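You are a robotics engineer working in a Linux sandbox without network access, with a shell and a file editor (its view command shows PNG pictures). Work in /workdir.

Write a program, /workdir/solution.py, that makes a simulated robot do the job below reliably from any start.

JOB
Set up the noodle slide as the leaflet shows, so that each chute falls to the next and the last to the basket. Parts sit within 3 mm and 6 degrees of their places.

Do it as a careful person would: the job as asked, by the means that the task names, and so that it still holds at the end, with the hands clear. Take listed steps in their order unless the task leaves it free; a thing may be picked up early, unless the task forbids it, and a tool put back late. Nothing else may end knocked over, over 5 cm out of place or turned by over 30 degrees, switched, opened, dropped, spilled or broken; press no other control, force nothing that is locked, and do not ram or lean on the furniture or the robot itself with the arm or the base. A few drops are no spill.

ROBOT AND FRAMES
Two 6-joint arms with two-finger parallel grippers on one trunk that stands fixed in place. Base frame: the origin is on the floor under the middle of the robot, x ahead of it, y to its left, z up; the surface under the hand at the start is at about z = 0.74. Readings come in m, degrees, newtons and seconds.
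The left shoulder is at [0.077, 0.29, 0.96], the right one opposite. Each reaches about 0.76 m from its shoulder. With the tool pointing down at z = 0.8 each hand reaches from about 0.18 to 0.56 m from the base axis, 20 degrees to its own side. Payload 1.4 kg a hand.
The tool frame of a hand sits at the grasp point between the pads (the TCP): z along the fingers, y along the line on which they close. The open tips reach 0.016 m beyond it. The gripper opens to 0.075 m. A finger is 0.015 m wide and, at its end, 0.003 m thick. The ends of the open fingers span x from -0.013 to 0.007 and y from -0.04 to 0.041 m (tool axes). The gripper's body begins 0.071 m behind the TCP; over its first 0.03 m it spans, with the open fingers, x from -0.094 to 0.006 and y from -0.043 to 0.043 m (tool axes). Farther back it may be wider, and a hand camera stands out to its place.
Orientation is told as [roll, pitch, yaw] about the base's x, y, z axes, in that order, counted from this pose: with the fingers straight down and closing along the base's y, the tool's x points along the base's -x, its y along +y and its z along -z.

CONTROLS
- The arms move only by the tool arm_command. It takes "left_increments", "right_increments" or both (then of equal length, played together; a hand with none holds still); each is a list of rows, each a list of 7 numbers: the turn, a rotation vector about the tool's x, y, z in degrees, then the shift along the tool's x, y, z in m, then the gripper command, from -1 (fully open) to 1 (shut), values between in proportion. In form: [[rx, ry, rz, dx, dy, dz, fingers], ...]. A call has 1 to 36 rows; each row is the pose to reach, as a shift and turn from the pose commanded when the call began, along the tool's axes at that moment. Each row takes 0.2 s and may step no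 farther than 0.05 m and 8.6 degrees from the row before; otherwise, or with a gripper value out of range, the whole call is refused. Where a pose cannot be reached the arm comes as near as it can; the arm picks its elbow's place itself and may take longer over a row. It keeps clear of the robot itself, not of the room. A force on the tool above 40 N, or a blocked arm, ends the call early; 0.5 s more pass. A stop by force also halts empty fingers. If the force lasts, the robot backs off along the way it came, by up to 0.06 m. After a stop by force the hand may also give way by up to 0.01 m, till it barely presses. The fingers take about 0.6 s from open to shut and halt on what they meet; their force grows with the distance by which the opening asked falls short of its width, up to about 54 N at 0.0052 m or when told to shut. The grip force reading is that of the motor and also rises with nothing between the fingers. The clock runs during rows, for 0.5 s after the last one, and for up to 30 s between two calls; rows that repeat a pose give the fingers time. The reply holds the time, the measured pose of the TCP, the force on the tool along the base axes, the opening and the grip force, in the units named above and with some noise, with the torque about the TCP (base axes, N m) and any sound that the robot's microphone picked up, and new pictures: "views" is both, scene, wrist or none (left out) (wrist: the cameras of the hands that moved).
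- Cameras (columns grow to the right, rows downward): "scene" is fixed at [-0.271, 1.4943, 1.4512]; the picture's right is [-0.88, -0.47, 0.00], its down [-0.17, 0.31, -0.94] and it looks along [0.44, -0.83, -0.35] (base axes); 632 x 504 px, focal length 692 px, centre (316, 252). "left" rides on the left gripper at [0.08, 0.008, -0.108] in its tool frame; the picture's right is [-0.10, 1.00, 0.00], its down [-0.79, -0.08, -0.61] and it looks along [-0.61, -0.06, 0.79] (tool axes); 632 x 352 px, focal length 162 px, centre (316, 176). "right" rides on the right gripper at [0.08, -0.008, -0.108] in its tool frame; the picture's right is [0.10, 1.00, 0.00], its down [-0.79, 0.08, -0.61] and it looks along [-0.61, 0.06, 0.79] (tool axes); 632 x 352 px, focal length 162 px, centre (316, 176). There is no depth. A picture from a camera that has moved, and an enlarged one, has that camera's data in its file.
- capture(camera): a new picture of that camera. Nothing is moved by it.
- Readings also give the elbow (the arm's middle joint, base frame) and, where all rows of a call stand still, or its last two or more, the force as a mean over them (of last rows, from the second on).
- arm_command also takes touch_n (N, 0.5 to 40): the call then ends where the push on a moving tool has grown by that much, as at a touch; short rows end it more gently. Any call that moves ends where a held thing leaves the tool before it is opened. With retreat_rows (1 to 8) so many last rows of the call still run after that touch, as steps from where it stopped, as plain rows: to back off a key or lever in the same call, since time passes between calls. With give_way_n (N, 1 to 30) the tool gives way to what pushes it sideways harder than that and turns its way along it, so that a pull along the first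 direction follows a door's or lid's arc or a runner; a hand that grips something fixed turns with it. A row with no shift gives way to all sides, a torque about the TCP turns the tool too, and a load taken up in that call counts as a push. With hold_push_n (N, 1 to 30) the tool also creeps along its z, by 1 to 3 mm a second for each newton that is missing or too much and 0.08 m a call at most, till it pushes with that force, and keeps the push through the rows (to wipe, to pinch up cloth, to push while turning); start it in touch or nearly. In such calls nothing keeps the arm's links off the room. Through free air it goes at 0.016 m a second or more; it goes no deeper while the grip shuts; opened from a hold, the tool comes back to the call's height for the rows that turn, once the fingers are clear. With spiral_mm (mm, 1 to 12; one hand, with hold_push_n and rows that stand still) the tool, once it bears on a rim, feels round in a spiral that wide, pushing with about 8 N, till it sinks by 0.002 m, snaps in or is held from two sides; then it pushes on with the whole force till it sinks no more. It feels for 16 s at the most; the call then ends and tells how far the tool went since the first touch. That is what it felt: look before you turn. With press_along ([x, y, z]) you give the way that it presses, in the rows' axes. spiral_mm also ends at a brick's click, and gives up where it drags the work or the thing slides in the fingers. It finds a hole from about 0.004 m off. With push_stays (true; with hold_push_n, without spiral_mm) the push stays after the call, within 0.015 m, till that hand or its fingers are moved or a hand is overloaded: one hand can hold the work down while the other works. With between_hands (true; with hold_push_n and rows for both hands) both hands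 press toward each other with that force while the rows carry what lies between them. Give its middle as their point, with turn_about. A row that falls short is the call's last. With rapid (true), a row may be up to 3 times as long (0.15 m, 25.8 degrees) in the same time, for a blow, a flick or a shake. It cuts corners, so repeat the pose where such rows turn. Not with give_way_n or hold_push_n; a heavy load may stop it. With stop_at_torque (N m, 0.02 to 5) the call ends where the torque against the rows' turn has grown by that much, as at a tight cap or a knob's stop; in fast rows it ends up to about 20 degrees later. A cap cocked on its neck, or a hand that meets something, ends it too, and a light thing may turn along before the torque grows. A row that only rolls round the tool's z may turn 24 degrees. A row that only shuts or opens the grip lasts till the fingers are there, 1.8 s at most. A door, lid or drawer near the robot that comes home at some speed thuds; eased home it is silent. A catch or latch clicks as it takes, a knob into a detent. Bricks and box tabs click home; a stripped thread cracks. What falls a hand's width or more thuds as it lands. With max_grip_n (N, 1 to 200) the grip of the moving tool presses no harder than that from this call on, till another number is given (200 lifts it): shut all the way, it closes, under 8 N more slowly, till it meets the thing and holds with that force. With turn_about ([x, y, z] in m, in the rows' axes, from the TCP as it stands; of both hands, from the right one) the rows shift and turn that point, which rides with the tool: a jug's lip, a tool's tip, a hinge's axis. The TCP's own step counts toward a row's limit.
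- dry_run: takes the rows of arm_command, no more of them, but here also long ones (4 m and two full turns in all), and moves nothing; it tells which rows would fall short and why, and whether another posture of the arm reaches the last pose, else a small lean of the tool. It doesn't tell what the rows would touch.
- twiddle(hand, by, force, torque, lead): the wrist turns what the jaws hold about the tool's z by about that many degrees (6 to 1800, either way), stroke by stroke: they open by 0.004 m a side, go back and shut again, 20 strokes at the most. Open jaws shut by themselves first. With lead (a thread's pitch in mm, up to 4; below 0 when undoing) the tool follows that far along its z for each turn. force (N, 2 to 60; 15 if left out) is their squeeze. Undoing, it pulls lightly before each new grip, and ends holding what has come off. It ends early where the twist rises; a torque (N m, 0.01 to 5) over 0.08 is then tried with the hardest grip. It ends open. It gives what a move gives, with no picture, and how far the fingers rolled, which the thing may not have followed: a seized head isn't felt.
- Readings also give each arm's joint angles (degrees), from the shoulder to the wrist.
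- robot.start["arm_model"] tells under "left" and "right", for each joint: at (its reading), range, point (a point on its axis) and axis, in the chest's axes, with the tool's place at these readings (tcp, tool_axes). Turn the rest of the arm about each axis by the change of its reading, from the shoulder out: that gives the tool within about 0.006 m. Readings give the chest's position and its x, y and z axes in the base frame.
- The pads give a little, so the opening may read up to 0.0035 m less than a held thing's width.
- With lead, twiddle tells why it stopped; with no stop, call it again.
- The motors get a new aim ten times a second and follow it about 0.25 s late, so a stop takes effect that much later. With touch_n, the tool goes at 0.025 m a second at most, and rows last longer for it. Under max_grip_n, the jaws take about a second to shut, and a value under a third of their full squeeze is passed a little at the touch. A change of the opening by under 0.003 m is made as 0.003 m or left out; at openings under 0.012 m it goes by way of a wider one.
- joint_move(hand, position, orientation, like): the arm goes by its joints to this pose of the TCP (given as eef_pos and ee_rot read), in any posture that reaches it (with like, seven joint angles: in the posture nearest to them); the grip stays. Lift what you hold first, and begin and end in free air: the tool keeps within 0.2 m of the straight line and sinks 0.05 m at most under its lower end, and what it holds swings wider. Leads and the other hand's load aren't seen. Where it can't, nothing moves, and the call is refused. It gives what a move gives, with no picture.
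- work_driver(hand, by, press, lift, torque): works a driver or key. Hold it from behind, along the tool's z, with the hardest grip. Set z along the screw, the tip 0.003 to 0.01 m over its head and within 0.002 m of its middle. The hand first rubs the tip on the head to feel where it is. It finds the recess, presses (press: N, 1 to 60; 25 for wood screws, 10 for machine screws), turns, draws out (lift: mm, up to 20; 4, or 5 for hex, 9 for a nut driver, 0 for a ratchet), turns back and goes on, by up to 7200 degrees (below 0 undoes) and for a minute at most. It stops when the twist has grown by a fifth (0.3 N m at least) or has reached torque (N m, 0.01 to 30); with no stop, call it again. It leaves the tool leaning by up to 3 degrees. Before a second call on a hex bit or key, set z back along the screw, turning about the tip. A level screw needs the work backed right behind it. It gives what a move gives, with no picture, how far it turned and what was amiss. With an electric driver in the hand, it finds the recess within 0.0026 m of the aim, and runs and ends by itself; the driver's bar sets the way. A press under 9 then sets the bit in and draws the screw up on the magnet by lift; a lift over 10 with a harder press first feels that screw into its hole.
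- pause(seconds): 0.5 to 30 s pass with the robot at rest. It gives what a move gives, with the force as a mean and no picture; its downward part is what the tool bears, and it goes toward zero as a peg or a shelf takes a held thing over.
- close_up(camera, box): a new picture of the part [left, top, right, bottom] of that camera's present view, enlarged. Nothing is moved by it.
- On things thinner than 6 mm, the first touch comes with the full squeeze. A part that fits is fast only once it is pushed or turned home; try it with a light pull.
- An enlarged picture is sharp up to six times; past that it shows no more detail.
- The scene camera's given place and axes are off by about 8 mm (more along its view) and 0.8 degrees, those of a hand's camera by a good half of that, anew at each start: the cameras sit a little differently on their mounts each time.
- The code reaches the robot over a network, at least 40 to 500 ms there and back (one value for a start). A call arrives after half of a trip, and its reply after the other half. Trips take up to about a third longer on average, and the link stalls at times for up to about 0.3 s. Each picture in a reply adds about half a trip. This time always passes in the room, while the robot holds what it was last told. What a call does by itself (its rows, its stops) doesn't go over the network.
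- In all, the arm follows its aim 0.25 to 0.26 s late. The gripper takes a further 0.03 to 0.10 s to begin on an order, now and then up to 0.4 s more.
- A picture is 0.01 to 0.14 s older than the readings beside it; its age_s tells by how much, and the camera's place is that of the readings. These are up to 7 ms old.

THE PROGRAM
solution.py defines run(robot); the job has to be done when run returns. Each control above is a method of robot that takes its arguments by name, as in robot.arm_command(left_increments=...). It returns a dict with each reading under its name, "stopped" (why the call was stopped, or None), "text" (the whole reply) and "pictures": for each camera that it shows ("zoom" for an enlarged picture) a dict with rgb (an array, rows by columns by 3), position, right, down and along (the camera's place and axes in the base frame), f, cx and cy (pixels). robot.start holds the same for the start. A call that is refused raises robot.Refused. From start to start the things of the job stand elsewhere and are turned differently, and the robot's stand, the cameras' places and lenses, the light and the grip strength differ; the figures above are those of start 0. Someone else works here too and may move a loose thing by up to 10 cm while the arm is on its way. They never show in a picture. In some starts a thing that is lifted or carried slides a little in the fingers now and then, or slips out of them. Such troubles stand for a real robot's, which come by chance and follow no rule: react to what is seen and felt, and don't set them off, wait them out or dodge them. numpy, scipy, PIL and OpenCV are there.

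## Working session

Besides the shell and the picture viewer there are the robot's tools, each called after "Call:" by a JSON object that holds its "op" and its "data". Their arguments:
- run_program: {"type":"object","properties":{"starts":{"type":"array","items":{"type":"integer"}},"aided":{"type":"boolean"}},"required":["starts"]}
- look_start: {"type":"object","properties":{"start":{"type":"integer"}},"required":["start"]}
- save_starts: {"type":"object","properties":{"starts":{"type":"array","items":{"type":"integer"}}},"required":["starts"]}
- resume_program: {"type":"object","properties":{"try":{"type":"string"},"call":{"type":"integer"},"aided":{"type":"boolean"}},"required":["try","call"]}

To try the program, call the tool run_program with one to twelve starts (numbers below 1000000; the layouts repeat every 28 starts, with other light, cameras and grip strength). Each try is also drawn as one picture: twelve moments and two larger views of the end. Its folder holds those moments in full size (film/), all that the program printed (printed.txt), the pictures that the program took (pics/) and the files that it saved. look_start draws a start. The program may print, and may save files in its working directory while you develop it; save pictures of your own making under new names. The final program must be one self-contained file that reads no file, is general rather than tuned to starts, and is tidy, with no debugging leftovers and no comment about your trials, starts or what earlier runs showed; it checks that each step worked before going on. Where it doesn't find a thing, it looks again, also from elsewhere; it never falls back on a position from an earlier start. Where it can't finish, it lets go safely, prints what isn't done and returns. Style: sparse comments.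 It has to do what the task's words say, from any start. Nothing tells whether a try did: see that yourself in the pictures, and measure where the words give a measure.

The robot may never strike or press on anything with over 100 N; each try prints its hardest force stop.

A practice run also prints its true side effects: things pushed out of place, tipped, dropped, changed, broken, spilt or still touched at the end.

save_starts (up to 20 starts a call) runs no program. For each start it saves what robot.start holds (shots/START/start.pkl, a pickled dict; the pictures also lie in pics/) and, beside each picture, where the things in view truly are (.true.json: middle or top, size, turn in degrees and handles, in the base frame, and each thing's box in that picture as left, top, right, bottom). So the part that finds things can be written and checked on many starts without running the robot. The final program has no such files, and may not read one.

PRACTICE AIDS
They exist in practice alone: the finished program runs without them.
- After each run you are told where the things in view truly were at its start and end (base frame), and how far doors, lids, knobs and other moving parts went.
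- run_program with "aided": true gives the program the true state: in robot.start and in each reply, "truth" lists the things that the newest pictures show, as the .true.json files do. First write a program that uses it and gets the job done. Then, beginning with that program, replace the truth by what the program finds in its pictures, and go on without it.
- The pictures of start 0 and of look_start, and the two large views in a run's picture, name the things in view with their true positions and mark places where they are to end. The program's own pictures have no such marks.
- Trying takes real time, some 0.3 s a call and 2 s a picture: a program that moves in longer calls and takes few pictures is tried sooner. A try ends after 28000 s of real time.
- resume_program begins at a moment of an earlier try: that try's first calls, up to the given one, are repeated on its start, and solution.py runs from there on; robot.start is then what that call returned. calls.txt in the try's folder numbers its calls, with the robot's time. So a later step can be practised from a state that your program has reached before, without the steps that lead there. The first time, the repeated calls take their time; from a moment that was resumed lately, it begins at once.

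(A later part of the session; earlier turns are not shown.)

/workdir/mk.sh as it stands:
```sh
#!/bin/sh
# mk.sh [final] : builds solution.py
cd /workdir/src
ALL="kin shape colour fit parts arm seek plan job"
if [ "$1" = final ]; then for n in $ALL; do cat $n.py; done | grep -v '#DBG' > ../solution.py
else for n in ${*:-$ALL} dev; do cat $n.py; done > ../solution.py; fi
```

```bash
cd /workdir; ./mk.sh; sed -n 1,330p src/job.py
```

```text
# ----------------------------------------------------------------------- the job

PATIENCE = 40
OVERVIEW = [140, 0, 492, 196]
VANTAGES = (0.34, 0.06), (0.47, 0.15), (0.34, 0.26), (0.5, 0.33), (0.34, 0.42), (0.47, 0.51)
GLANCES = (-0.08, 0.08, 0.92, -70, 5), (-0.12, 0, 0.92, 20, 10), (-0.14, 0.03, 0.89, -20, 45), (-0.03, 0.03, 0.9, -10, 30)


class Descent:
    """Takes the load straight down to its seat, a function that tells where that is by what is known now."""
    ERRORS = grid(*[np.linspace(-0.003, 0.003, 13)] * 2, [0])

    def __init__(self, arm, seat, entry, slack):
        self.arm, self.seat, self.entry, self.slack = arm, seat, entry, slack
        self.bias, self.aim, self.entered, self.height, self.runs = np.zeros(6), np.zeros(3), np.zeros(3), 0.0, 0
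        self.odds, self.grip = np.exp(-0.5 * (norm(self.ERRORS) / 0.0012) ** 2), arm.held.T

    def miss(self):
        return misfit(self.arm.held.place(), moved(self.seat(), self.aim))

    def aligned(self, leave):
        return norm(self.miss()[:2]) < leave * self.slack and norm(self.miss()[3:]) < leave * rad(3)

    def move(self, *heights, rest=4):
        tools = [displaced(moved(self.seat(), self.aim + h * EZ), self.bias) @ inv(self.arm.held.T) for h in heights]
        if norm(offset(self.arm.fk(self.arm.solve(tools[-1])) @ self.arm.hand.T @ self.arm.fingers.T, tools[-1])[:3]) > 0.003:
            raise Setback('the place is out of reach')
        self.height = heights[-1]
        self.arm.straight(*tools, pace=0.006, rest=rest)

    def line_up(self, look):
        """Ends just above the rim. The joints stick, so each correction takes a fresh run-up."""
        for n in range(24):
            height, leave = self.entry + (0.0045 if self.runs else 0.01), 0.35 + 0.02 * n
            self.move(height + 0.014, height)
            self.runs += 1
            say('  rehearse', 1000 * height, mmdeg(self.miss()), self.aligned(leave), self.arm.force)  #DBG
            if look and self.runs > 1 and self.aligned(leave + 0.3):
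                look()
                look = None
            error = self.miss() - np.r_[height * EZ, 0, 0, 0]
            if norm(error[:3]) > 0.012:
                raise Setback('the hand does not come to the place')
            if self.runs > 1 and self.aligned(leave) and self.miss()[2] > self.entry + 0.0005:
                while self.aligned(leave + 0.15) and self.miss()[2] > self.entry + 0.002 + 0.0002 * n and self.height > self.entry - 0.004:
                    self.move(self.height - 0.003, rest=3)
                    say('  creep', 1000 * self.height, mmdeg(self.miss()), self.arm.force)  #DBG
                if self.aligned(leave + 0.15):
                    return
            self.bias -= error * max(1 / self.runs, 0.35, min(norm(error[:2]) / 0.004, 0.8))

    def press(self, push):
        """Goes down till home or held up."""
        lag, self.entered = self.miss()[2] - self.height, self.miss()[:3] * (EX + EY) + self.aim
        self.grip = self.arm.held.T
        while self.miss()[2] > 0.0005 and self.miss()[2] - self.height < lag + push:
            lag = min(lag, self.miss()[2] - self.height)
            self.move(self.height - 0.003, rest=2)
            say('  step', 1000 * self.height, mmdeg(self.miss()), self.arm.force)  #DBG
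            if norm(self.miss()[:2]) > self.slack + (0.001 if self.miss()[2] > self.entry - 0.003 else 0.0025):
                break

    def inside(self):
        """Whether even the highest point of the load's foot is well past the rim."""
        kind = self.arm.held.kind
        left = self.miss()[2] + norm(self.miss()[3:5]) * (0.005 if kind.pegged else kind.shape.high[1])
        say('  pressed', mmdeg(self.miss()), 1000 * left)  #DBG
        return left < self.entry - 0.004

    def back_off(self):
        """After coming down on the rim: aims at where the opening is now likeliest to be."""
        part = self.arm.held
        raised = np.cross(EZ, misfit(part.place(), part.parent.place() @ self.grip)[3:]) * (not part.kind.pegged)
        say('  BLOCKED', 1000 * self.entered[:2], deg(raised[:2]))  #DBG
        self.move(self.entry + 0.015)
        self.odds *= 1 - 0.95 * self.chance(self.entered)
        if norm(raised) > rad(2):
            self.odds *= 0.05 + ramp((self.entered + self.ERRORS) @ unit(raised), 0, self.slack)
        self.aim = self.ERRORS[(self.chance(self.ERRORS[:, None]) @ self.odds).argmax()]

    def chance(self, d):
        """Of going in when this far off, for each error that the measurement may have."""
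        return ramp(norm(d + self.ERRORS), 1.4 * self.slack, 0.3 * self.slack)


class Job:
    def __init__(self, robot):
        self.belief, self.rng = Belief(), np.random.default_rng(0)
        self.arms = [Arm(robot, side, self.belief) for side in ('left', 'right')]
        self.arms[0].other, self.arms[1].other = self.arms[::-1]
        camera = Body(camera_of(robot.start['pictures']['scene']))
        self.scene = Eye(robot, 'scene', self.belief.add(camera, spread([0.008, 0.008, 0.015], 0.8)))
        self.base, self.slots = Part(BASE, np.eye(4)), leaflet_steps()
        self.things, self.shunned, self.surveys, self.stop, self.origin = [], [], 0, None, None
        self.stale, self.fresh, self.lost, self.checked, self.tries, self.watcher = True, False, False, False, 0, None

    def solids(self, without=None):
        return FURNITURE + [block for thing in self.things if thing is not without for block in thing.solids()]

    def fitted(self):
        return [slot.part for slot in self.slots if slot.part]

    def loose(self):
        return [thing for thing in self.things if thing.kind in STOCK and thing.parent is None]

    def support(self, slot):
        return slot.on.part if slot.on else self.base

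    def seat(self, slot):
        """Where the slot is now; the way round is taken from the base, for its support may have gone in turned."""
        T, home = self.support(slot).place(), self.base.place() @ (slot.on.home if slot.on else np.eye(4))
        turned_back = T @ self.support(slot).kind.turns
        return turned_back[norm(offset(home, turned_back)[:, 3:]).argmin()] @ slot.T

    def go(self, arm, goal):
        self.dismiss()
        if np.abs(arm.other.q - arm.other.parking).max() > rad(8):
            self.travel(arm.other, arm.other.parking)
        self.travel(arm, goal)

    def travel(self, arm, goal):
        solids = self.solids(arm.held) + arm.other.bulk(arm.other.q, 0.04)
        for margin in 0.022, 0.014, 0.007:
            path = route(arm, goal, max(arm.width, arm.opening), solids, margin, self.rng)
            if path is not None:
                say('  go', arm.side, len(path), margin, where(arm.fk(goal)))  #DBG
                return arm.follow(*path[:, None])
        raise Setback('no clear way')

    def watch(self, arm, seat):
        """Lets the idle hand look on while this one fits its load."""
        for q in lookouts(arm, seat, self.scene.camera.T[:3, 3], self.solids(arm.held))[:9:4]:
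            with contextlib.suppress(Setback):
                arm.other.opening = NARROW
                self.travel(arm.other, q)
                self.watcher = arm.other
                return

    def dismiss(self):
        watcher, self.watcher = self.watcher, None
        if watcher:
            self.travel(watcher, watcher.parking)

    def park(self):
        self.dismiss()
        for arm in self.arms:
            self.travel(arm, arm.parking)

    def vantage(self, arm, p, heading, lean):
        """Takes the camera to look from about there; False if that cannot be done."""
        q = arm.ik(pose(hand_axes(rad(heading), rad(lean + np.arange(0, 45, 3))), np.add(p, np.outer([0, 0.04, 0.08], EZ))[:, None]))
        q = q[arm.margin(q) > rad(6)]
        q = q[gaps(arm, q, OPEN, self.solids()) > 0.025] if len(q) else q
        if len(q):
            arm.opening = OPEN
            self.go(arm, q[0])
        return len(q) > 0

    def scene_view(self, points):
        self.belief.loosen(self.scene.camera, spread(0.0003, 0.02))
        picture = self.scene.picture(self.scene.whole.box_round(points))
        return View(picture, self.scene.camera, self.scene.whole.grey, self.arms[0].outside + self.arms[1].outside)

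    def hand_views(self, arm, points):
        return [a.view(points) for a in (arm, self.watcher) if a]

    def all_views(self, arm, points):
        return self.hand_views(arm, points) + [self.scene_view(points)]

    def look(self, views, sought, reaches):
        self.belief.fit(views, self.things, sought, reaches)
        snap(self, views, sought)  #DBG

    # ---- getting the bearings

    def find_base(self, view):
        blue = likeness(view.smooth, view.grey)[..., BLUE] > 0.6
        labels, count = ndimage.label(ndimage.binary_opening(blue, np.ones((3, 3))))
        before, tries = self.belief.save(), []
        for label in 1 + np.argsort(-np.bincount(labels.ravel())[1:])[:2]:
            points = view.on_level(np.argwhere(labels == label)[:, ::-1], TABLE + 0.015)
            middle, _, angle = cv2.minAreaRect(points[:, :2].astype(np.float32))
            for turn in range(4):
                self.base.T = upright((*middle, TABLE), rad(angle + 90 * turn))
                self.belief.add(self.base, spread([0.03, 0.03, 0.0002], [0.03, 0.03, 8]))
                self.belief.fit([view], [self.base] + self.fitted(), [self.base], (60, 30, 12, 4))
                tries.append((self.base.match * (self.base.seen > 150), self.belief.save()))
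                self.belief.restore(before)
        match, best = max(tries + [(0, before)], key=lambda t: t[0])
        say('base', [round(t[0], 2) for t in tries])  #DBG
        self.belief.restore(best if match > 0.7 else before)
        return match > 0.7

    def calibrate(self):
        """Learns the errors of joints and cameras by looking at the base from several sides."""
        for arm in self.arms:
            for x, y in (0.33, 0.1), (0.3, 0), (0.38, 0.2):
                self.vantage(arm, (x, y * arm.sign, 1.01), -20 * arm.sign, 15)
                if self.things or self.find_base(arm.view(box=[105, 0, 527, 234])):
                    break
            else:
                raise Setback('the base is not to be seen')
            self.things = [self.base]
            self.look([arm.view(self.base.corners(0.03))], [self.base], (60, 30, 12, 4))
            x, y = self.base.T[:2, 3]
            for dx, dy, z, heading, lean in GLANCES:
                if self.vantage(arm, (x + dx, y + dy * arm.sign, z), heading * arm.sign, lean):
                    self.look([arm.view(self.base.corners(0.02))], [self.base], (40, 16, 6, 3))
            view = arm.view(apply(arm.tool, CORNERS * (0.01, 0.05, 0.02)))
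            view.screen = []
            self.belief.fit([view], [arm.fingers], [arm.fingers], (24, 10, 4))
            say('calibrated', arm.side, self.base.match, arm.fingers.match, deg(arm.joints.error), where(self.base.T))  #DBG
            self.vantage(arm, (0.34, 0.06 * arm.sign, 1.01), 0, 15)

    def check_base(self):
        self.park()
        before = self.belief.save()
        self.belief.loosen(self.base, spread([0.002, 0.002, 0], [0, 0, 0.5]))
        self.look([self.scene_view(self.base.corners(0.05))], [self.base], (60, 24, 10, 4))
        say('scene', self.base.match, self.base.seen, where(self.base.T))  #DBG
        if self.base.match < 0.6:
            self.belief.restore(before)
            self.find_base(self.scene_view(self.base.corners(0.12)))
        self.lost = False

    def look_round(self, vantages):
        """Views from above, each with a camera of its own that stays where it was."""
        self.check_base()
        views = []
        for arm in self.arms:
            for x, y in vantages + self.rng.uniform(-0.03, 0.03, (len(vantages), 2)) * (self.surveys > 0):
                if self.vantage(arm, (x, y * arm.sign, 1.01), 0, 15):
                    views.append(arm.view(box=OVERVIEW))
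                    self.look(views[-1:], [self.base], (16, 8, 3))
                    views[-1].camera = self.belief.freeze(arm.eye.camera)
                    views[-1].screen = [Body(inv(arm.eye.camera.T), b.shape, views[-1].camera) for b in (arm.hand, arm.fingers)]
            self.travel(arm, arm.parking)
        self.forget(*self.loose())
        self.review(views + [self.scene_view(np.r_[self.base.corners(0.08), self.base.corners() + 0.26 * EZ])])
        self.belief.drop(*[view.camera for view in views])
        return views

    def survey(self):
        """Finds the trays, the leaflet and all parts that are not in place."""
        survey = Survey(self.look_round(VANTAGES), (0.2, -0.75), (0.85, 0.8))
        self.things = [thing for thing in self.things if thing.kind not in FIXTURES]
        for kind in FIXTURES + (CHUTE, POST, CUP, BASKET, PUMP, SPOUT, DISH, RISER):
            missing = STOCK.get(kind, 1) - sum(thing.kind is kind for thing in self.things)
            find(survey, self.things, kind, missing, 0.6 if self.surveys % 2 == 0 else 0.5)
        self.surveys, self.stale, self.fresh = self.surveys + 1, False, True

    def forget(self, *parts):
        self.belief.drop(*parts)
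        self.things = [thing for thing in self.things if thing not in parts]

    def lose(self, arm):
        self.forget(arm.held)
        arm.held, self.stale = None, True

    def seated(self, slot, part):
        """Whether the part has gone home; if so, it is from now on taken to ride on its support."""
        homes = self.seat(slot) @ part.kind.turns
        home = homes[norm(offset(homes, part.place())[:, 3:]).argmin()]
        d = offset(home, part.place())
        say('  seated?', slot.name, mmdeg(d), part.match, part.seen, true_of(part, self.base))  #DBG
        if norm(d[:2]) > 0.005 or d[2] > 0.0028 or norm(d[3:5]) > part.kind.play[3] + rad(4) or abs(d[5]) > rad(8) and not part.kind.round:
            return False
        if part.kind is SPOUT:  #DBG
            say('  riser leans', mmdeg(offset(slot.on.part.home, slot.on.part.T)))  #DBG
        self.belief.hang(part, self.support(slot))
        part.home = inv(part.parent.place()) @ home
        return True

    def rest(self, *parts, wobble=np.inf):
        """Parts that have gone home keep within the play of their places."""
        for part in parts:
            play = np.minimum(part.kind.play, [1, 1, 1, wobble, wobble, 1])
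            part.T = nudge(part.home, np.clip(offset(part.home, part.T), -play, play))
            self.belief.add(part, np.diag(0.6 * play) ** 2)

    def take_stock(self, slot, views):
        """Looks for a part in or on a slot; False if there is none."""
        seat = self.seat(slot)
        doubt = level_doubt(seat, [0.001, 0.001, 0.002], [1.5, 1.5, 2]) + spread(0, np.r_[deg(slot.kind.play[3:5]) / 2, 0])
        snug = doubt * np.outer(*[[1, 1, 0.2, 1, 1, 1]] * 2)
        part = settle(views, self.things, Part(slot.kind, seat), [seat], snug, (16, 8, 4))
        proud = settle(views, self.things, Part(slot.kind, seat), moved(seat, np.outer([0.25, 0.6, 1], slot.kind.entry * EZ)), doubt, (16, 8, 4))
        say('  snug/proud', part.detail, proud.detail, mmdeg(offset(seat, proud.T)))  #DBG
        part, doubt = (proud, doubt) if proud.detail > part.detail + 0.03 else (part, snug)
        say('  stock', slot.name, part.match, part.seen)  #DBG
        if part.match < 0.5 or part.seen < 40:
            return False
        self.things.append(self.belief.add(part, doubt))
        self.look(views, [part] + self.support(slot).chain(), (5, 3))
        if self.seated(slot, part):
            self.rest(part)
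            slot.part = part
        return True

    def review(self, views):
        """Goes through the slots, from the bottom up, to see which are filled."""
        for part in self.fitted():
            self.belief.loosen(part, spread([0.0005, 0.0005, 0.001], 1))
        self.look(views, [self.base] + self.fitted(), (10, 6, 3))
        for slot in self.slots:
            if slot.part and (slot.on and not slot.on.part or slot.part.seen > 60 and slot.part.match < 0.35 or not self.seated(slot, slot.part)):
                say('GONE', slot.name, slot.part.match, slot.part.seen)  #DBG
                self.forget(slot.part)
                slot.part, self.stale = None, True
        self.rest(*self.fitted())
        for slot in self.slots:
            if not slot.part and self.support(slot):
                self.take_stock(slot, views)

    # ---- handling

    def inspect(self, arm, part):
        """Measures a part from above, and sees whether its neighbours are still where they were."""
        centre = apply(part.T, part.shape.middle)
        way = unit((centre - arm.root) * (1, 1, 0))
        above = np.r_[centre[:2], max(part.corners()[:, 2].max() + 0.07, TABLE + 0.14)]
        if not any(self.vantage(arm, above - back * way + rise * EZ, deg(math.atan2(way[1], way[0])), 0)
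                   for back, rise in ((0.02, 0), (0.08, 0), (0.05, 0.1), (0.15, 0.05), (0.22, 0.1))):
            raise Setback('the %s cannot be looked at' % part.kind.name)
        before, view = part.T, arm.view(part.corners(0.02))
        doubt = level_doubt(before, [0.005, 0.005, 0.0012], [1, 1, 6]) + spread(0, [0, 0, 8])
        settle([view], self.things, part, lookalikes(part), doubt, (40, 20, 8, 4))
        if part.match < 0.85:
```

```bash
cd /workdir; sed -n 331,628p src/job.py; cat src/dev.py
```

```text
            say('  tight', part.match, part.detail)  #DBG
            leaning = tumble([view], self.things, part)
            doubt = doubt if leaning is None else leaning
        say('  inspect', part.match, part.seen, mmdeg(offset(before, part.T)), where(part.T), true_of(part, self.base))  #DBG
        if part.match < 0.5 or norm(offset(before, part.T)[:3]) > 0.03:
            snap(self, [view], [part])  #DBG
            part.T = before
            raise Setback('the %s is not where it was' % part.kind.name)
        self.belief.add(part, doubt)
        self.look([view], [part], (6, 3))
        near = [other for other in self.loose() if other is not part and norm((other.T - part.T)[:2, 3]) < 0.17]
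        if near and not self.fresh:
            view = arm.view(np.concatenate([other.corners(0.01) for other in near]))
            for other in near:
                copy = settle([view], [t for t in self.things if t is not other], Part(other.kind, other.T), [other.T],
                              level_doubt(other.T, [0.004, 0.004, 0.001], [1, 1, 5]), (16, 8, 4))
                say('  near', other.kind.name, copy.match, copy.seen)  #DBG
                if copy.seen > 50 and copy.match < 0.35:
                    raise Setback('the %s has been moved' % other.kind.name)

    def pick(self, arm, part, g):
        kind = part.kind
        arm.opening = kind.openings[g]
        self.go(arm, arm.solve(part.T @ kind.grasps[g] @ shift(z=-BACK)))
        before, view, saved = part.T, arm.view(part.corners(0.015)), self.belief.save()
        self.belief.loosen(part, level_doubt(part.T, [0.0015, 0.0015, 0.0008], 0.3))
        self.look([view], [part], (24, 10, 4))
        if part.match < 0.7:
            other, doubt = Part(kind, before), level_doubt(before, 0.004, 4)
            others = [t for t in self.things if t is not part]
            cast_about([view], others + [other], other, doubt, 60)
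            say('  wide', part.match, part.detail)  #DBG
            if settle([view], others, other, [other.T], doubt, (10, 4)).detail > part.detail + 0.05:
                self.belief.restore(saved)
                part.T = other.T
                self.belief.add(part, doubt)
                self.look([view], [part], (6, 3))
        change, tool = offset(before, part.T), part.T @ kind.grasps[g]
        say('  close', part.match, part.seen, mmdeg(change), where(part.T), true_of(part, self.base))  #DBG
        if part.match < 0.5:
            self.shunned.append((arm, before @ kind.grasps[g]))
            self.belief.restore(saved)
            self.belief.drop(part)
            raise Setback('the %s is not seen clearly' % kind.name)
        if norm(change[:3]) > 0.007 or norm(change[3:]) > rad(5):
            return
        self.shunned.append((arm, tool))
        near = tool @ shift(z=-0.025)
        arm.straight(near, pace=0.012, rest=3)
        bias = -misfit(arm.tool, near)
        for _ in range(3):
            arm.straight(displaced(tool, bias), pace=0.006, rest=3)
            miss = misfit(arm.tool, tool)
            say('  reach', mmdeg(bias), mmdeg(miss))  #DBG
            if norm(miss[:3]) < 0.002:
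                break
            bias -= 0.7 * miss
        arm.grip(0, kind.force)
        say('  width', 1000 * arm.width, 1000 * kind.widths[g])  #DBG
        if abs(arm.width - kind.widths[g]) > 0.005 or arm.width < 0.0006:
            arm.grip(kind.openings[g])
            self.belief.drop(part)
            raise Setback('the %s is not in the fingers' % kind.name)
        arm.held, arm.held_width, self.origin, self.fresh, self.tries = part, arm.width, part.T, False, 0
        self.belief.hang(part, arm.fingers)
        self.belief.loosen(part, felt_at(part.T, spread([0.0008, 0.002, 0.0005], [2, 0.7, 2])))
        before = part.T
        self.look([arm.view(part.corners(0.005))], [part], (20, 10, 4))
        say('  gripped', part.match, mmdeg(offset(inv(before), inv(part.T))), sd(self.belief.doubt_of(part, arm.fingers)))  #DBG
        arm.straight(moved(displaced(tool, bias), (kind.entry + LIFT) * EZ), pace=0.008, rest=0)

    def check_hold(self, arm, view):
        """Finds the load anew if it has slid in the fingers."""
        part, tries = arm.held, []
        before, pixels = part.T, view.project(part.corners())
        slide = level_doubt(part.place(), [0.001, 0.001, 0.003], 0) + felt_at(part.T, spread([0.002, 0.0003, 0.002], [1.5, 5, 1.5]))
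        down = np.r_[-part.place()[2, :3], 0, 0, 0]
        if Outline(view, part, self.things).rim.sum() < 25:
            say('  blind')  #DBG
            return self.belief.loosen(part, slide)
        for n, reach in enumerate([0, 24, 70] + [40] * 24):
            if n > 2:
                if max(t[1] for t in tries) > 0.75:
                    break
                part.step(self.rng.multivariate_normal(down * self.rng.uniform(0, 0.022), 2 * slide))
            if reach:
                cast_about([view], self.things, part, slide * (reach / 35) ** 2, reach)
            fit([view], self.things, [part], [part], slide / 4, (8, 4) if reach else (4, 3))
            slid = norm(view.project(part.corners()) - pixels).mean() / view.f * 0.13 > 0.001
            tries.append((part.detail - 0.05 * (reach > 0), part.match, slid, part.T))
            part.T = before
        _, match, slid, after = max(tries, key=lambda t: t[0])
        say('  in hand', np.array([t[0] for t in tries[:3]]), len(tries), match, 'SLID' * int(slid), mmdeg(offset(inv(before), inv(after))))  #DBG
        if match < 0.3:
            snap(self, [view], [part])  #DBG
            if arm.width < min(0.004, arm.held_width / 2):
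                self.lose(arm)
            raise Setback('the %s is not to be seen in the fingers' % part.kind.name)
        part.T = after if slid else before
        self.belief.loosen(part, slide * (1 if slid else 0.05))

    def measure(self, arm, seat, supports, first=False):
        """Measures the load against its place, with the hand's camera and the scene's."""
        part = arm.held
        points = np.r_[part.corners(0.006), apply(seat, CORNERS * 0.025)]
        views = self.all_views(arm, points) + (self.hand_views(arm, self.base.corners(0.01)) if first else [])
        self.belief.loosen(self.base, spread([0.0003, 0.0003, 0], [0, 0, 0.1]))
        self.check_hold(arm, views[0])
        saved = self.belief.save()
        for reaches in (24, 10, 5, 3), (80, 30, 12, 4):
            self.look(views, [part] + supports, reaches)
            say('  measured', *['%.2f/%d' % (b.match, b.seen) for b in [part] + supports], sd(self.belief.doubt_of(part, supports[0])), true_of(part, self.base))  #DBG
            if all(body.seen < 100 or body.match > 0.4 for body in supports):
                return
            self.belief.restore(saved)
        self.stale = self.lost = True
        raise Setback('the place of the %s is not where it was' % part.kind.name)

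    def shaken(self, arm, supports, wobble=rad(0.5)):
        """Allows for what a touch may have shifted. With no weight on it, even the riser stands upright."""
        self.belief.loosen(arm.hand, spread(0.001, 0.3))
        self.belief.loosen(self.base, spread([0.001, 0.001, 0], [0, 0, 0.3]))
        self.rest(*supports[:-1], wobble=wobble)

    def insert(self, arm, seat, supports):
        part = arm.held
        descent = Descent(arm, seat, part.kind.entry, part.kind.slack)
        self.rest(*supports[:-1], wobble=rad(0.5))
        self.watch(arm, seat())
        self.measure(arm, seat(), supports, first=True)
        for _ in range(6):
            descent.line_up(lambda: self.measure(arm, seat(), supports))
            descent.press(0.006 if part.kind.pegged else 0.004)
            self.check_hold(arm, arm.view(part.corners(0.006)))
            if descent.inside():
                self.shaken(arm, supports)
                self.measure(arm, seat(), supports)
                if descent.inside():
                    return
            descent.back_off()
            self.shaken(arm, supports)
        raise Setback('the %s does not go in' % part.kind.name)

    def rock(self, arm, slot, opening):
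        """The spout's weight tips the riser in its socket unless that has been rocked back first; even then it may."""
        part, riser = arm.held, self.support(slot)
        riser.T = riser.home
        seat, foot = self.seat(slot), apply(riser.place(), PEG_HEIGHT / 1000 * EZ)
        tool = moved(seat, misfit(part.place(), seat)[2] * EZ) @ inv(part.T)
        others = [thing for thing in self.things if thing not in (part, riser)]

        def tipped(T, angle):
            R = about(seat[:3, 1], rad(angle))
            return pose(R, foot - R @ foot) @ T

        arm.straight(arm.tool, pace=0.003, rest=2)
        for n in range(7):
            for angle, within in (-6, 0.003), (-1.5, 0.002), (0, 0.0007):
                arm.ease(tipped(tool, angle), within)
                say('  rocked', angle, mmdeg(offset(seat, part.place())), arm.force)  #DBG
            arm.grip(opening, rows=16)
            views, droop = self.all_views(arm, part.corners(0.02)), pose(about(EY, rad(3.5)))
            free = settle(views, others, Part(SPOUT, seat), [tipped(seat, angle) @ droop for angle in (0, 1.5, 3)],
                          spread([0.003, 0.003, 0.001], 2), (20, 10, 4))
            say('  let go', free.match, free.detail, mmdeg(offset(seat, free.T)), true_of(riser, self.base))  #DBG
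            if norm(misfit(free.T, seat)[:2]) < 0.0025 + 0.0005 * n or free.match < 0.5 or n == 6:
                return
            arm.ease(free.T @ inv(part.T), 0.0015)
            arm.grip(0, SPOUT.force)
            if abs(arm.width - arm.held_width) > 0.004:
                return

    def set_down(self, arm, spot):
        descent = Descent(arm, spot, 0.0045, 0.01)
        self.check_hold(arm, arm.view(arm.held.corners(0.006)))
        descent.line_up(None)
        descent.press(0.003)

    def put(self, arm, slot, aside=False):
        """Takes the load to its slot or its planned stop; failing that, to any free place."""
        part, kind = arm.held, arm.held.kind
        solids, openings = self.solids(part), np.minimum(arm.held_width + np.array([0.019, 0.011]), OPEN)
        lay_flat = apply(self.origin, part.shape.points)[:, 2].min() < TABLE + 0.008 and kind is not RISER
        choices = [lambda: [self.stop], lambda: [self.origin] * int(lay_flat),
                   lambda: spots(part, self.things, kind.rests[:kind is not RISER]), lambda: spots(part, self.things, kind.rests[1:]),
                   lambda: spots(part, self.things, [kind.resting(hand_axes(0, rad(20)) @ part.T[:3, :3])])]
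        for stops in (choice() for choice in choices[aside:]):
            if stops:
                seats = np.array([self.seat(slot) if stop is None else stop for stop in stops])[:, None] @ kind.turns
                tools = (seats @ inv(part.T)).reshape(-1, 4, 4)
                costs = np.array([rate(arm, tools, np.full(len(tools), o), kind.entry, solids) for o in openings]) + [[0], [2]]
                costs += 0.3 * norm(np.nan_to_num(arm.ik(tools))[:, 4:])
                if np.isfinite(costs.min()):
                    break
        else:
            raise Setback('nowhere to put the %s' % kind.name)
        o, n, k = np.unravel_index(costs.argmin(), (2,) + seats.shape[:2])
        stop = stops[n]
        say('put', slot.name, 'slot' if stop is None else where(stop), costs.min())  #DBG

        def seat():
            return (self.seat(slot) if stop is None else stop) @ kind.turns[k]

        self.go(arm, arm.solve(moved(seat(), (kind.entry + LIFT) * EZ) @ inv(part.T)))
        if stop is None:
            self.insert(arm, seat, self.support(slot).chain())
            if kind is SPOUT:
                self.rock(arm, slot, openings[o])
        else:
            self.set_down(arm, seat)
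        left_at = part.place()
        arm.grip(openings[o])
        arm.held = None
        self.belief.drop(part)
        part.parent, part.T = None, left_at if stop is None else seat()
        arm.straight(arm.tool @ shift(z=-BACK), pace=0.012)
        if stop is None:
            self.confirm(arm, slot, part)

    def confirm(self, arm, slot, part):
        points, supports = part.corners(0.02), self.support(slot).chain()
        views = self.all_views(arm, points)
        self.shaken(arm, supports, np.inf)
        self.look(views, supports, (40, 16, 8, 4))
        self.forget(part)
        if not self.take_stock(slot, views):
            self.things.append(part)
        self.shunned = []
        if not slot.part:
            raise Setback('the %s is not seated' % part.kind.name)

    def advance(self, slot):
        self.checked = False
        for arm in self.arms:
            if arm.held:
                self.tries += 1
                if self.lost and self.tries < 3:
                    return self.check_base()
                return self.put(arm, slot, aside=self.lost or self.tries > (8 if slot.kind is RISER else 3))
        if self.stale:
            return self.survey()
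        parts = [part for part in self.loose() if part.kind is slot.kind]
        astray = [part for part in parts if level_at(part.corners(), [self.base]) > TABLE and part.corners()[:, 2].min() > TABLE + 0.004]
        cost, stage = plan(self.arms, self.things, astray or parts, self.seat(slot), self.shunned)
        if stage is None:
            raise Setback('no %s within reach' % slot.kind.name)
        part, arm, g, self.stop = stage
        say('PICK' if part in self.belief.bodies else '  aim', self.slots.index(slot), slot.name, arm.side, cost, where(part.T), 'lean', deg(np.arccos(-0.9999 * (part.T @ part.kind.grasps[g])[2, 2])), 1000 * part.kind.widths[g], self.stop is not None and where(self.stop))  #DBG
        if part in self.belief.bodies:
            self.pick(arm, part, g)
        else:
            self.inspect(arm, part)

    def recover(self):
        """Gets the hands clear; with nothing in them, everything is looked at anew."""
        for arm in self.arms:
            if arm.held and abs(arm.width - arm.held_width) > min(0.005, arm.held_width / 2):
                self.lose(arm)
        self.stale = self.stale or not any(arm.held for arm in self.arms)
        for arm in self.arms:
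            if gaps(arm, arm.q[None], arm.width, self.solids(arm.held), arm.held)[0] < 0.005:
                arm.straight(moved(arm.tool, LIFT * EZ) if arm.held else arm.tool @ shift(z=-BACK), pace=0.008)

    def work(self):
        setbacks, troubled = 0, False
        while setbacks < PATIENCE:
            slot = next((slot for slot in self.slots if not slot.part), None)
            try:
                if troubled:
                    troubled = False
                    self.recover()
                elif not self.things:
                    self.calibrate()
                elif slot:
                    self.advance(slot)
                elif not self.checked:
                    self.look_round(VANTAGES[:3])
                    self.checked = True
                else:
                    return
            except Setback as why:
                say('SETBACK', why)  #DBG
                setbacks, troubled = setbacks + 1, True
        self.let_go(slot)
        print('Not in place:', ', '.join(slot.name for slot in self.slots if not slot.part))

    def let_go(self, slot):
        for arm in sorted(self.arms, key=lambda arm: not arm.held) * 3:
            with contextlib.suppress(Setback):
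                self.recover()
                if arm.held:
                    self.put(arm, slot, aside=True)
                self.dismiss()
                self.travel(arm, arm.parking)


def run(robot):
    Job(robot).work()


import pickle as _pickle, time as _time, io as _io
np.set_printoptions(precision=2,suppress=True,linewidth=220)
_LOG=[None]; _T0=_time.time(); DEV={'rounds':9,'calls':0,'pics':0,'truth':{}, 'time':0}
def say(*a):
    if _LOG[0] is None: _LOG[0]=open(DEV.get('logname','log.txt'),'w')
    print('[%d p%d %ds]'%(DEV['calls'],DEV['pics'],_time.time()-_T0),*[round(float(x),2) if isinstance(x,(float,np.floating)) else x for x in a],file=_LOG[0],flush=True)
def mmdeg(d): return (np.asarray(d)*[1000,1000,1000,57.3,57.3,57.3]).round(1)
def sd(C): return mmdeg(np.sqrt(np.diag(C)))
def where(T): return '(%.0f %.0f %.0f y%.0f t%.0f)'%(*(1000*T[:3,3]),deg(yaw_of(T)),deg(tilt_of(T)))
def keep(name,x): DEV.setdefault('kept',{}).setdefault(name,[]).append(x)
class Recorder:
    def __init__(s,robot):
        s.robot,s.start,s.Refused,s.out=robot,robot.start,robot.Refused,open('calls.pkl','wb'); s.write('start',{},robot.start)
    def write(s,name,kw,r):
        d=dict(r); d['pictures']={k:{**p,'rgb':None} for k,p in (r.get('pictures') or {}).items()}
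        _pickle.dump((name,kw,d),s.out); s.out.flush()
        if r.get('truth'): DEV['truth']=r['truth']
    def __getattr__(s,name):
        def call(**kw):
            r=getattr(s.robot,name)(**kw); DEV['calls']+=1; DEV['pics']+=len(r.get('pictures') or {}); s.write(name,kw,r)
            for p in (r.get('pictures') or {}).values(): p['n']=DEV['calls']
            if name=='arm_command':
                t=[l for l in r['text'].split('\n') if not l.startswith(('left_','right_','time','chest')) and 'joints allow' not in l and 'stops so far' not in l]
                if t or r['stopped']: say('  NOTE',r['stopped'],str(t)[:300])
            return r
        return call
PATIENCE=8
_run=run
def run(robot):
    try: _run(robot if DEV.get('replay') else Recorder(robot))
    except BaseException:
        import traceback; say(traceback.format_exc()); raise
    finally:
        if 'kept' in DEV and not DEV.get('replay'): _pickle.dump(DEV['kept'],open('kept.pkl','wb'))
_NAMES={'post':'post piece','cup':'dipping cup','dish':'spring onion dish','pump':'water pump','basket':'noodle basket','chute':'bamboo chute','riser':'riser pipe','base':'noodle slide base'}
def true_of(part,base):
    """estimate minus truth, in the base's frame"""
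    T=DEV['truth']; ts=[t for v in (T.values() if isinstance(T,dict) else [T]) for t in (v['things'] if isinstance(v,dict) else v)] if T else []
    for t in ts:
        if t['name']==_NAMES['base']: DEV['tb']=t
    ts=[t for t in ts if t['name']==_NAMES.get(part.kind.name)]
    if not ts or 'tb' not in DEV: return ''
    B=upright((*DEV['tb']['centre'][:2],0.74),rad(DEV['tb']['yaw'])); P=B@inv(base.place())@part.place(); c=apply(P,part.shape.middle)
    t=min(ts,key=lambda t:norm(c-t['centre']))
    return 'ERR(%.0f %.0f %.0f y%.0f t%.0f/%s)'%(*(1000*(c-t['centre'])),wrap(deg(yaw_of(P))-t['yaw'],360/len(part.kind.turns)),deg(tilt_of(P)),t.get('tilt'))
def snap(job,views,sought):
    if DEV.get('replay'): return
    if 'snaps' not in DEV: DEV['snaps']=open('snaps.pkl','wb')
    for v in views:
        scr=[('palm' if b.shape is PALM else 'cam' if b.shape is CAMERA_HOUSING else 2*abs(b.shape.points[:,1]).min(),b.place()) for b in v.screen]
        _pickle.dump((v.n,v.camera.place(),v.f,v.centre,v.grey,scr,[(t.kind.name,t.place(),t in sought) for t in job.things]),DEV['snaps'])
    DEV['snaps'].flush()
```

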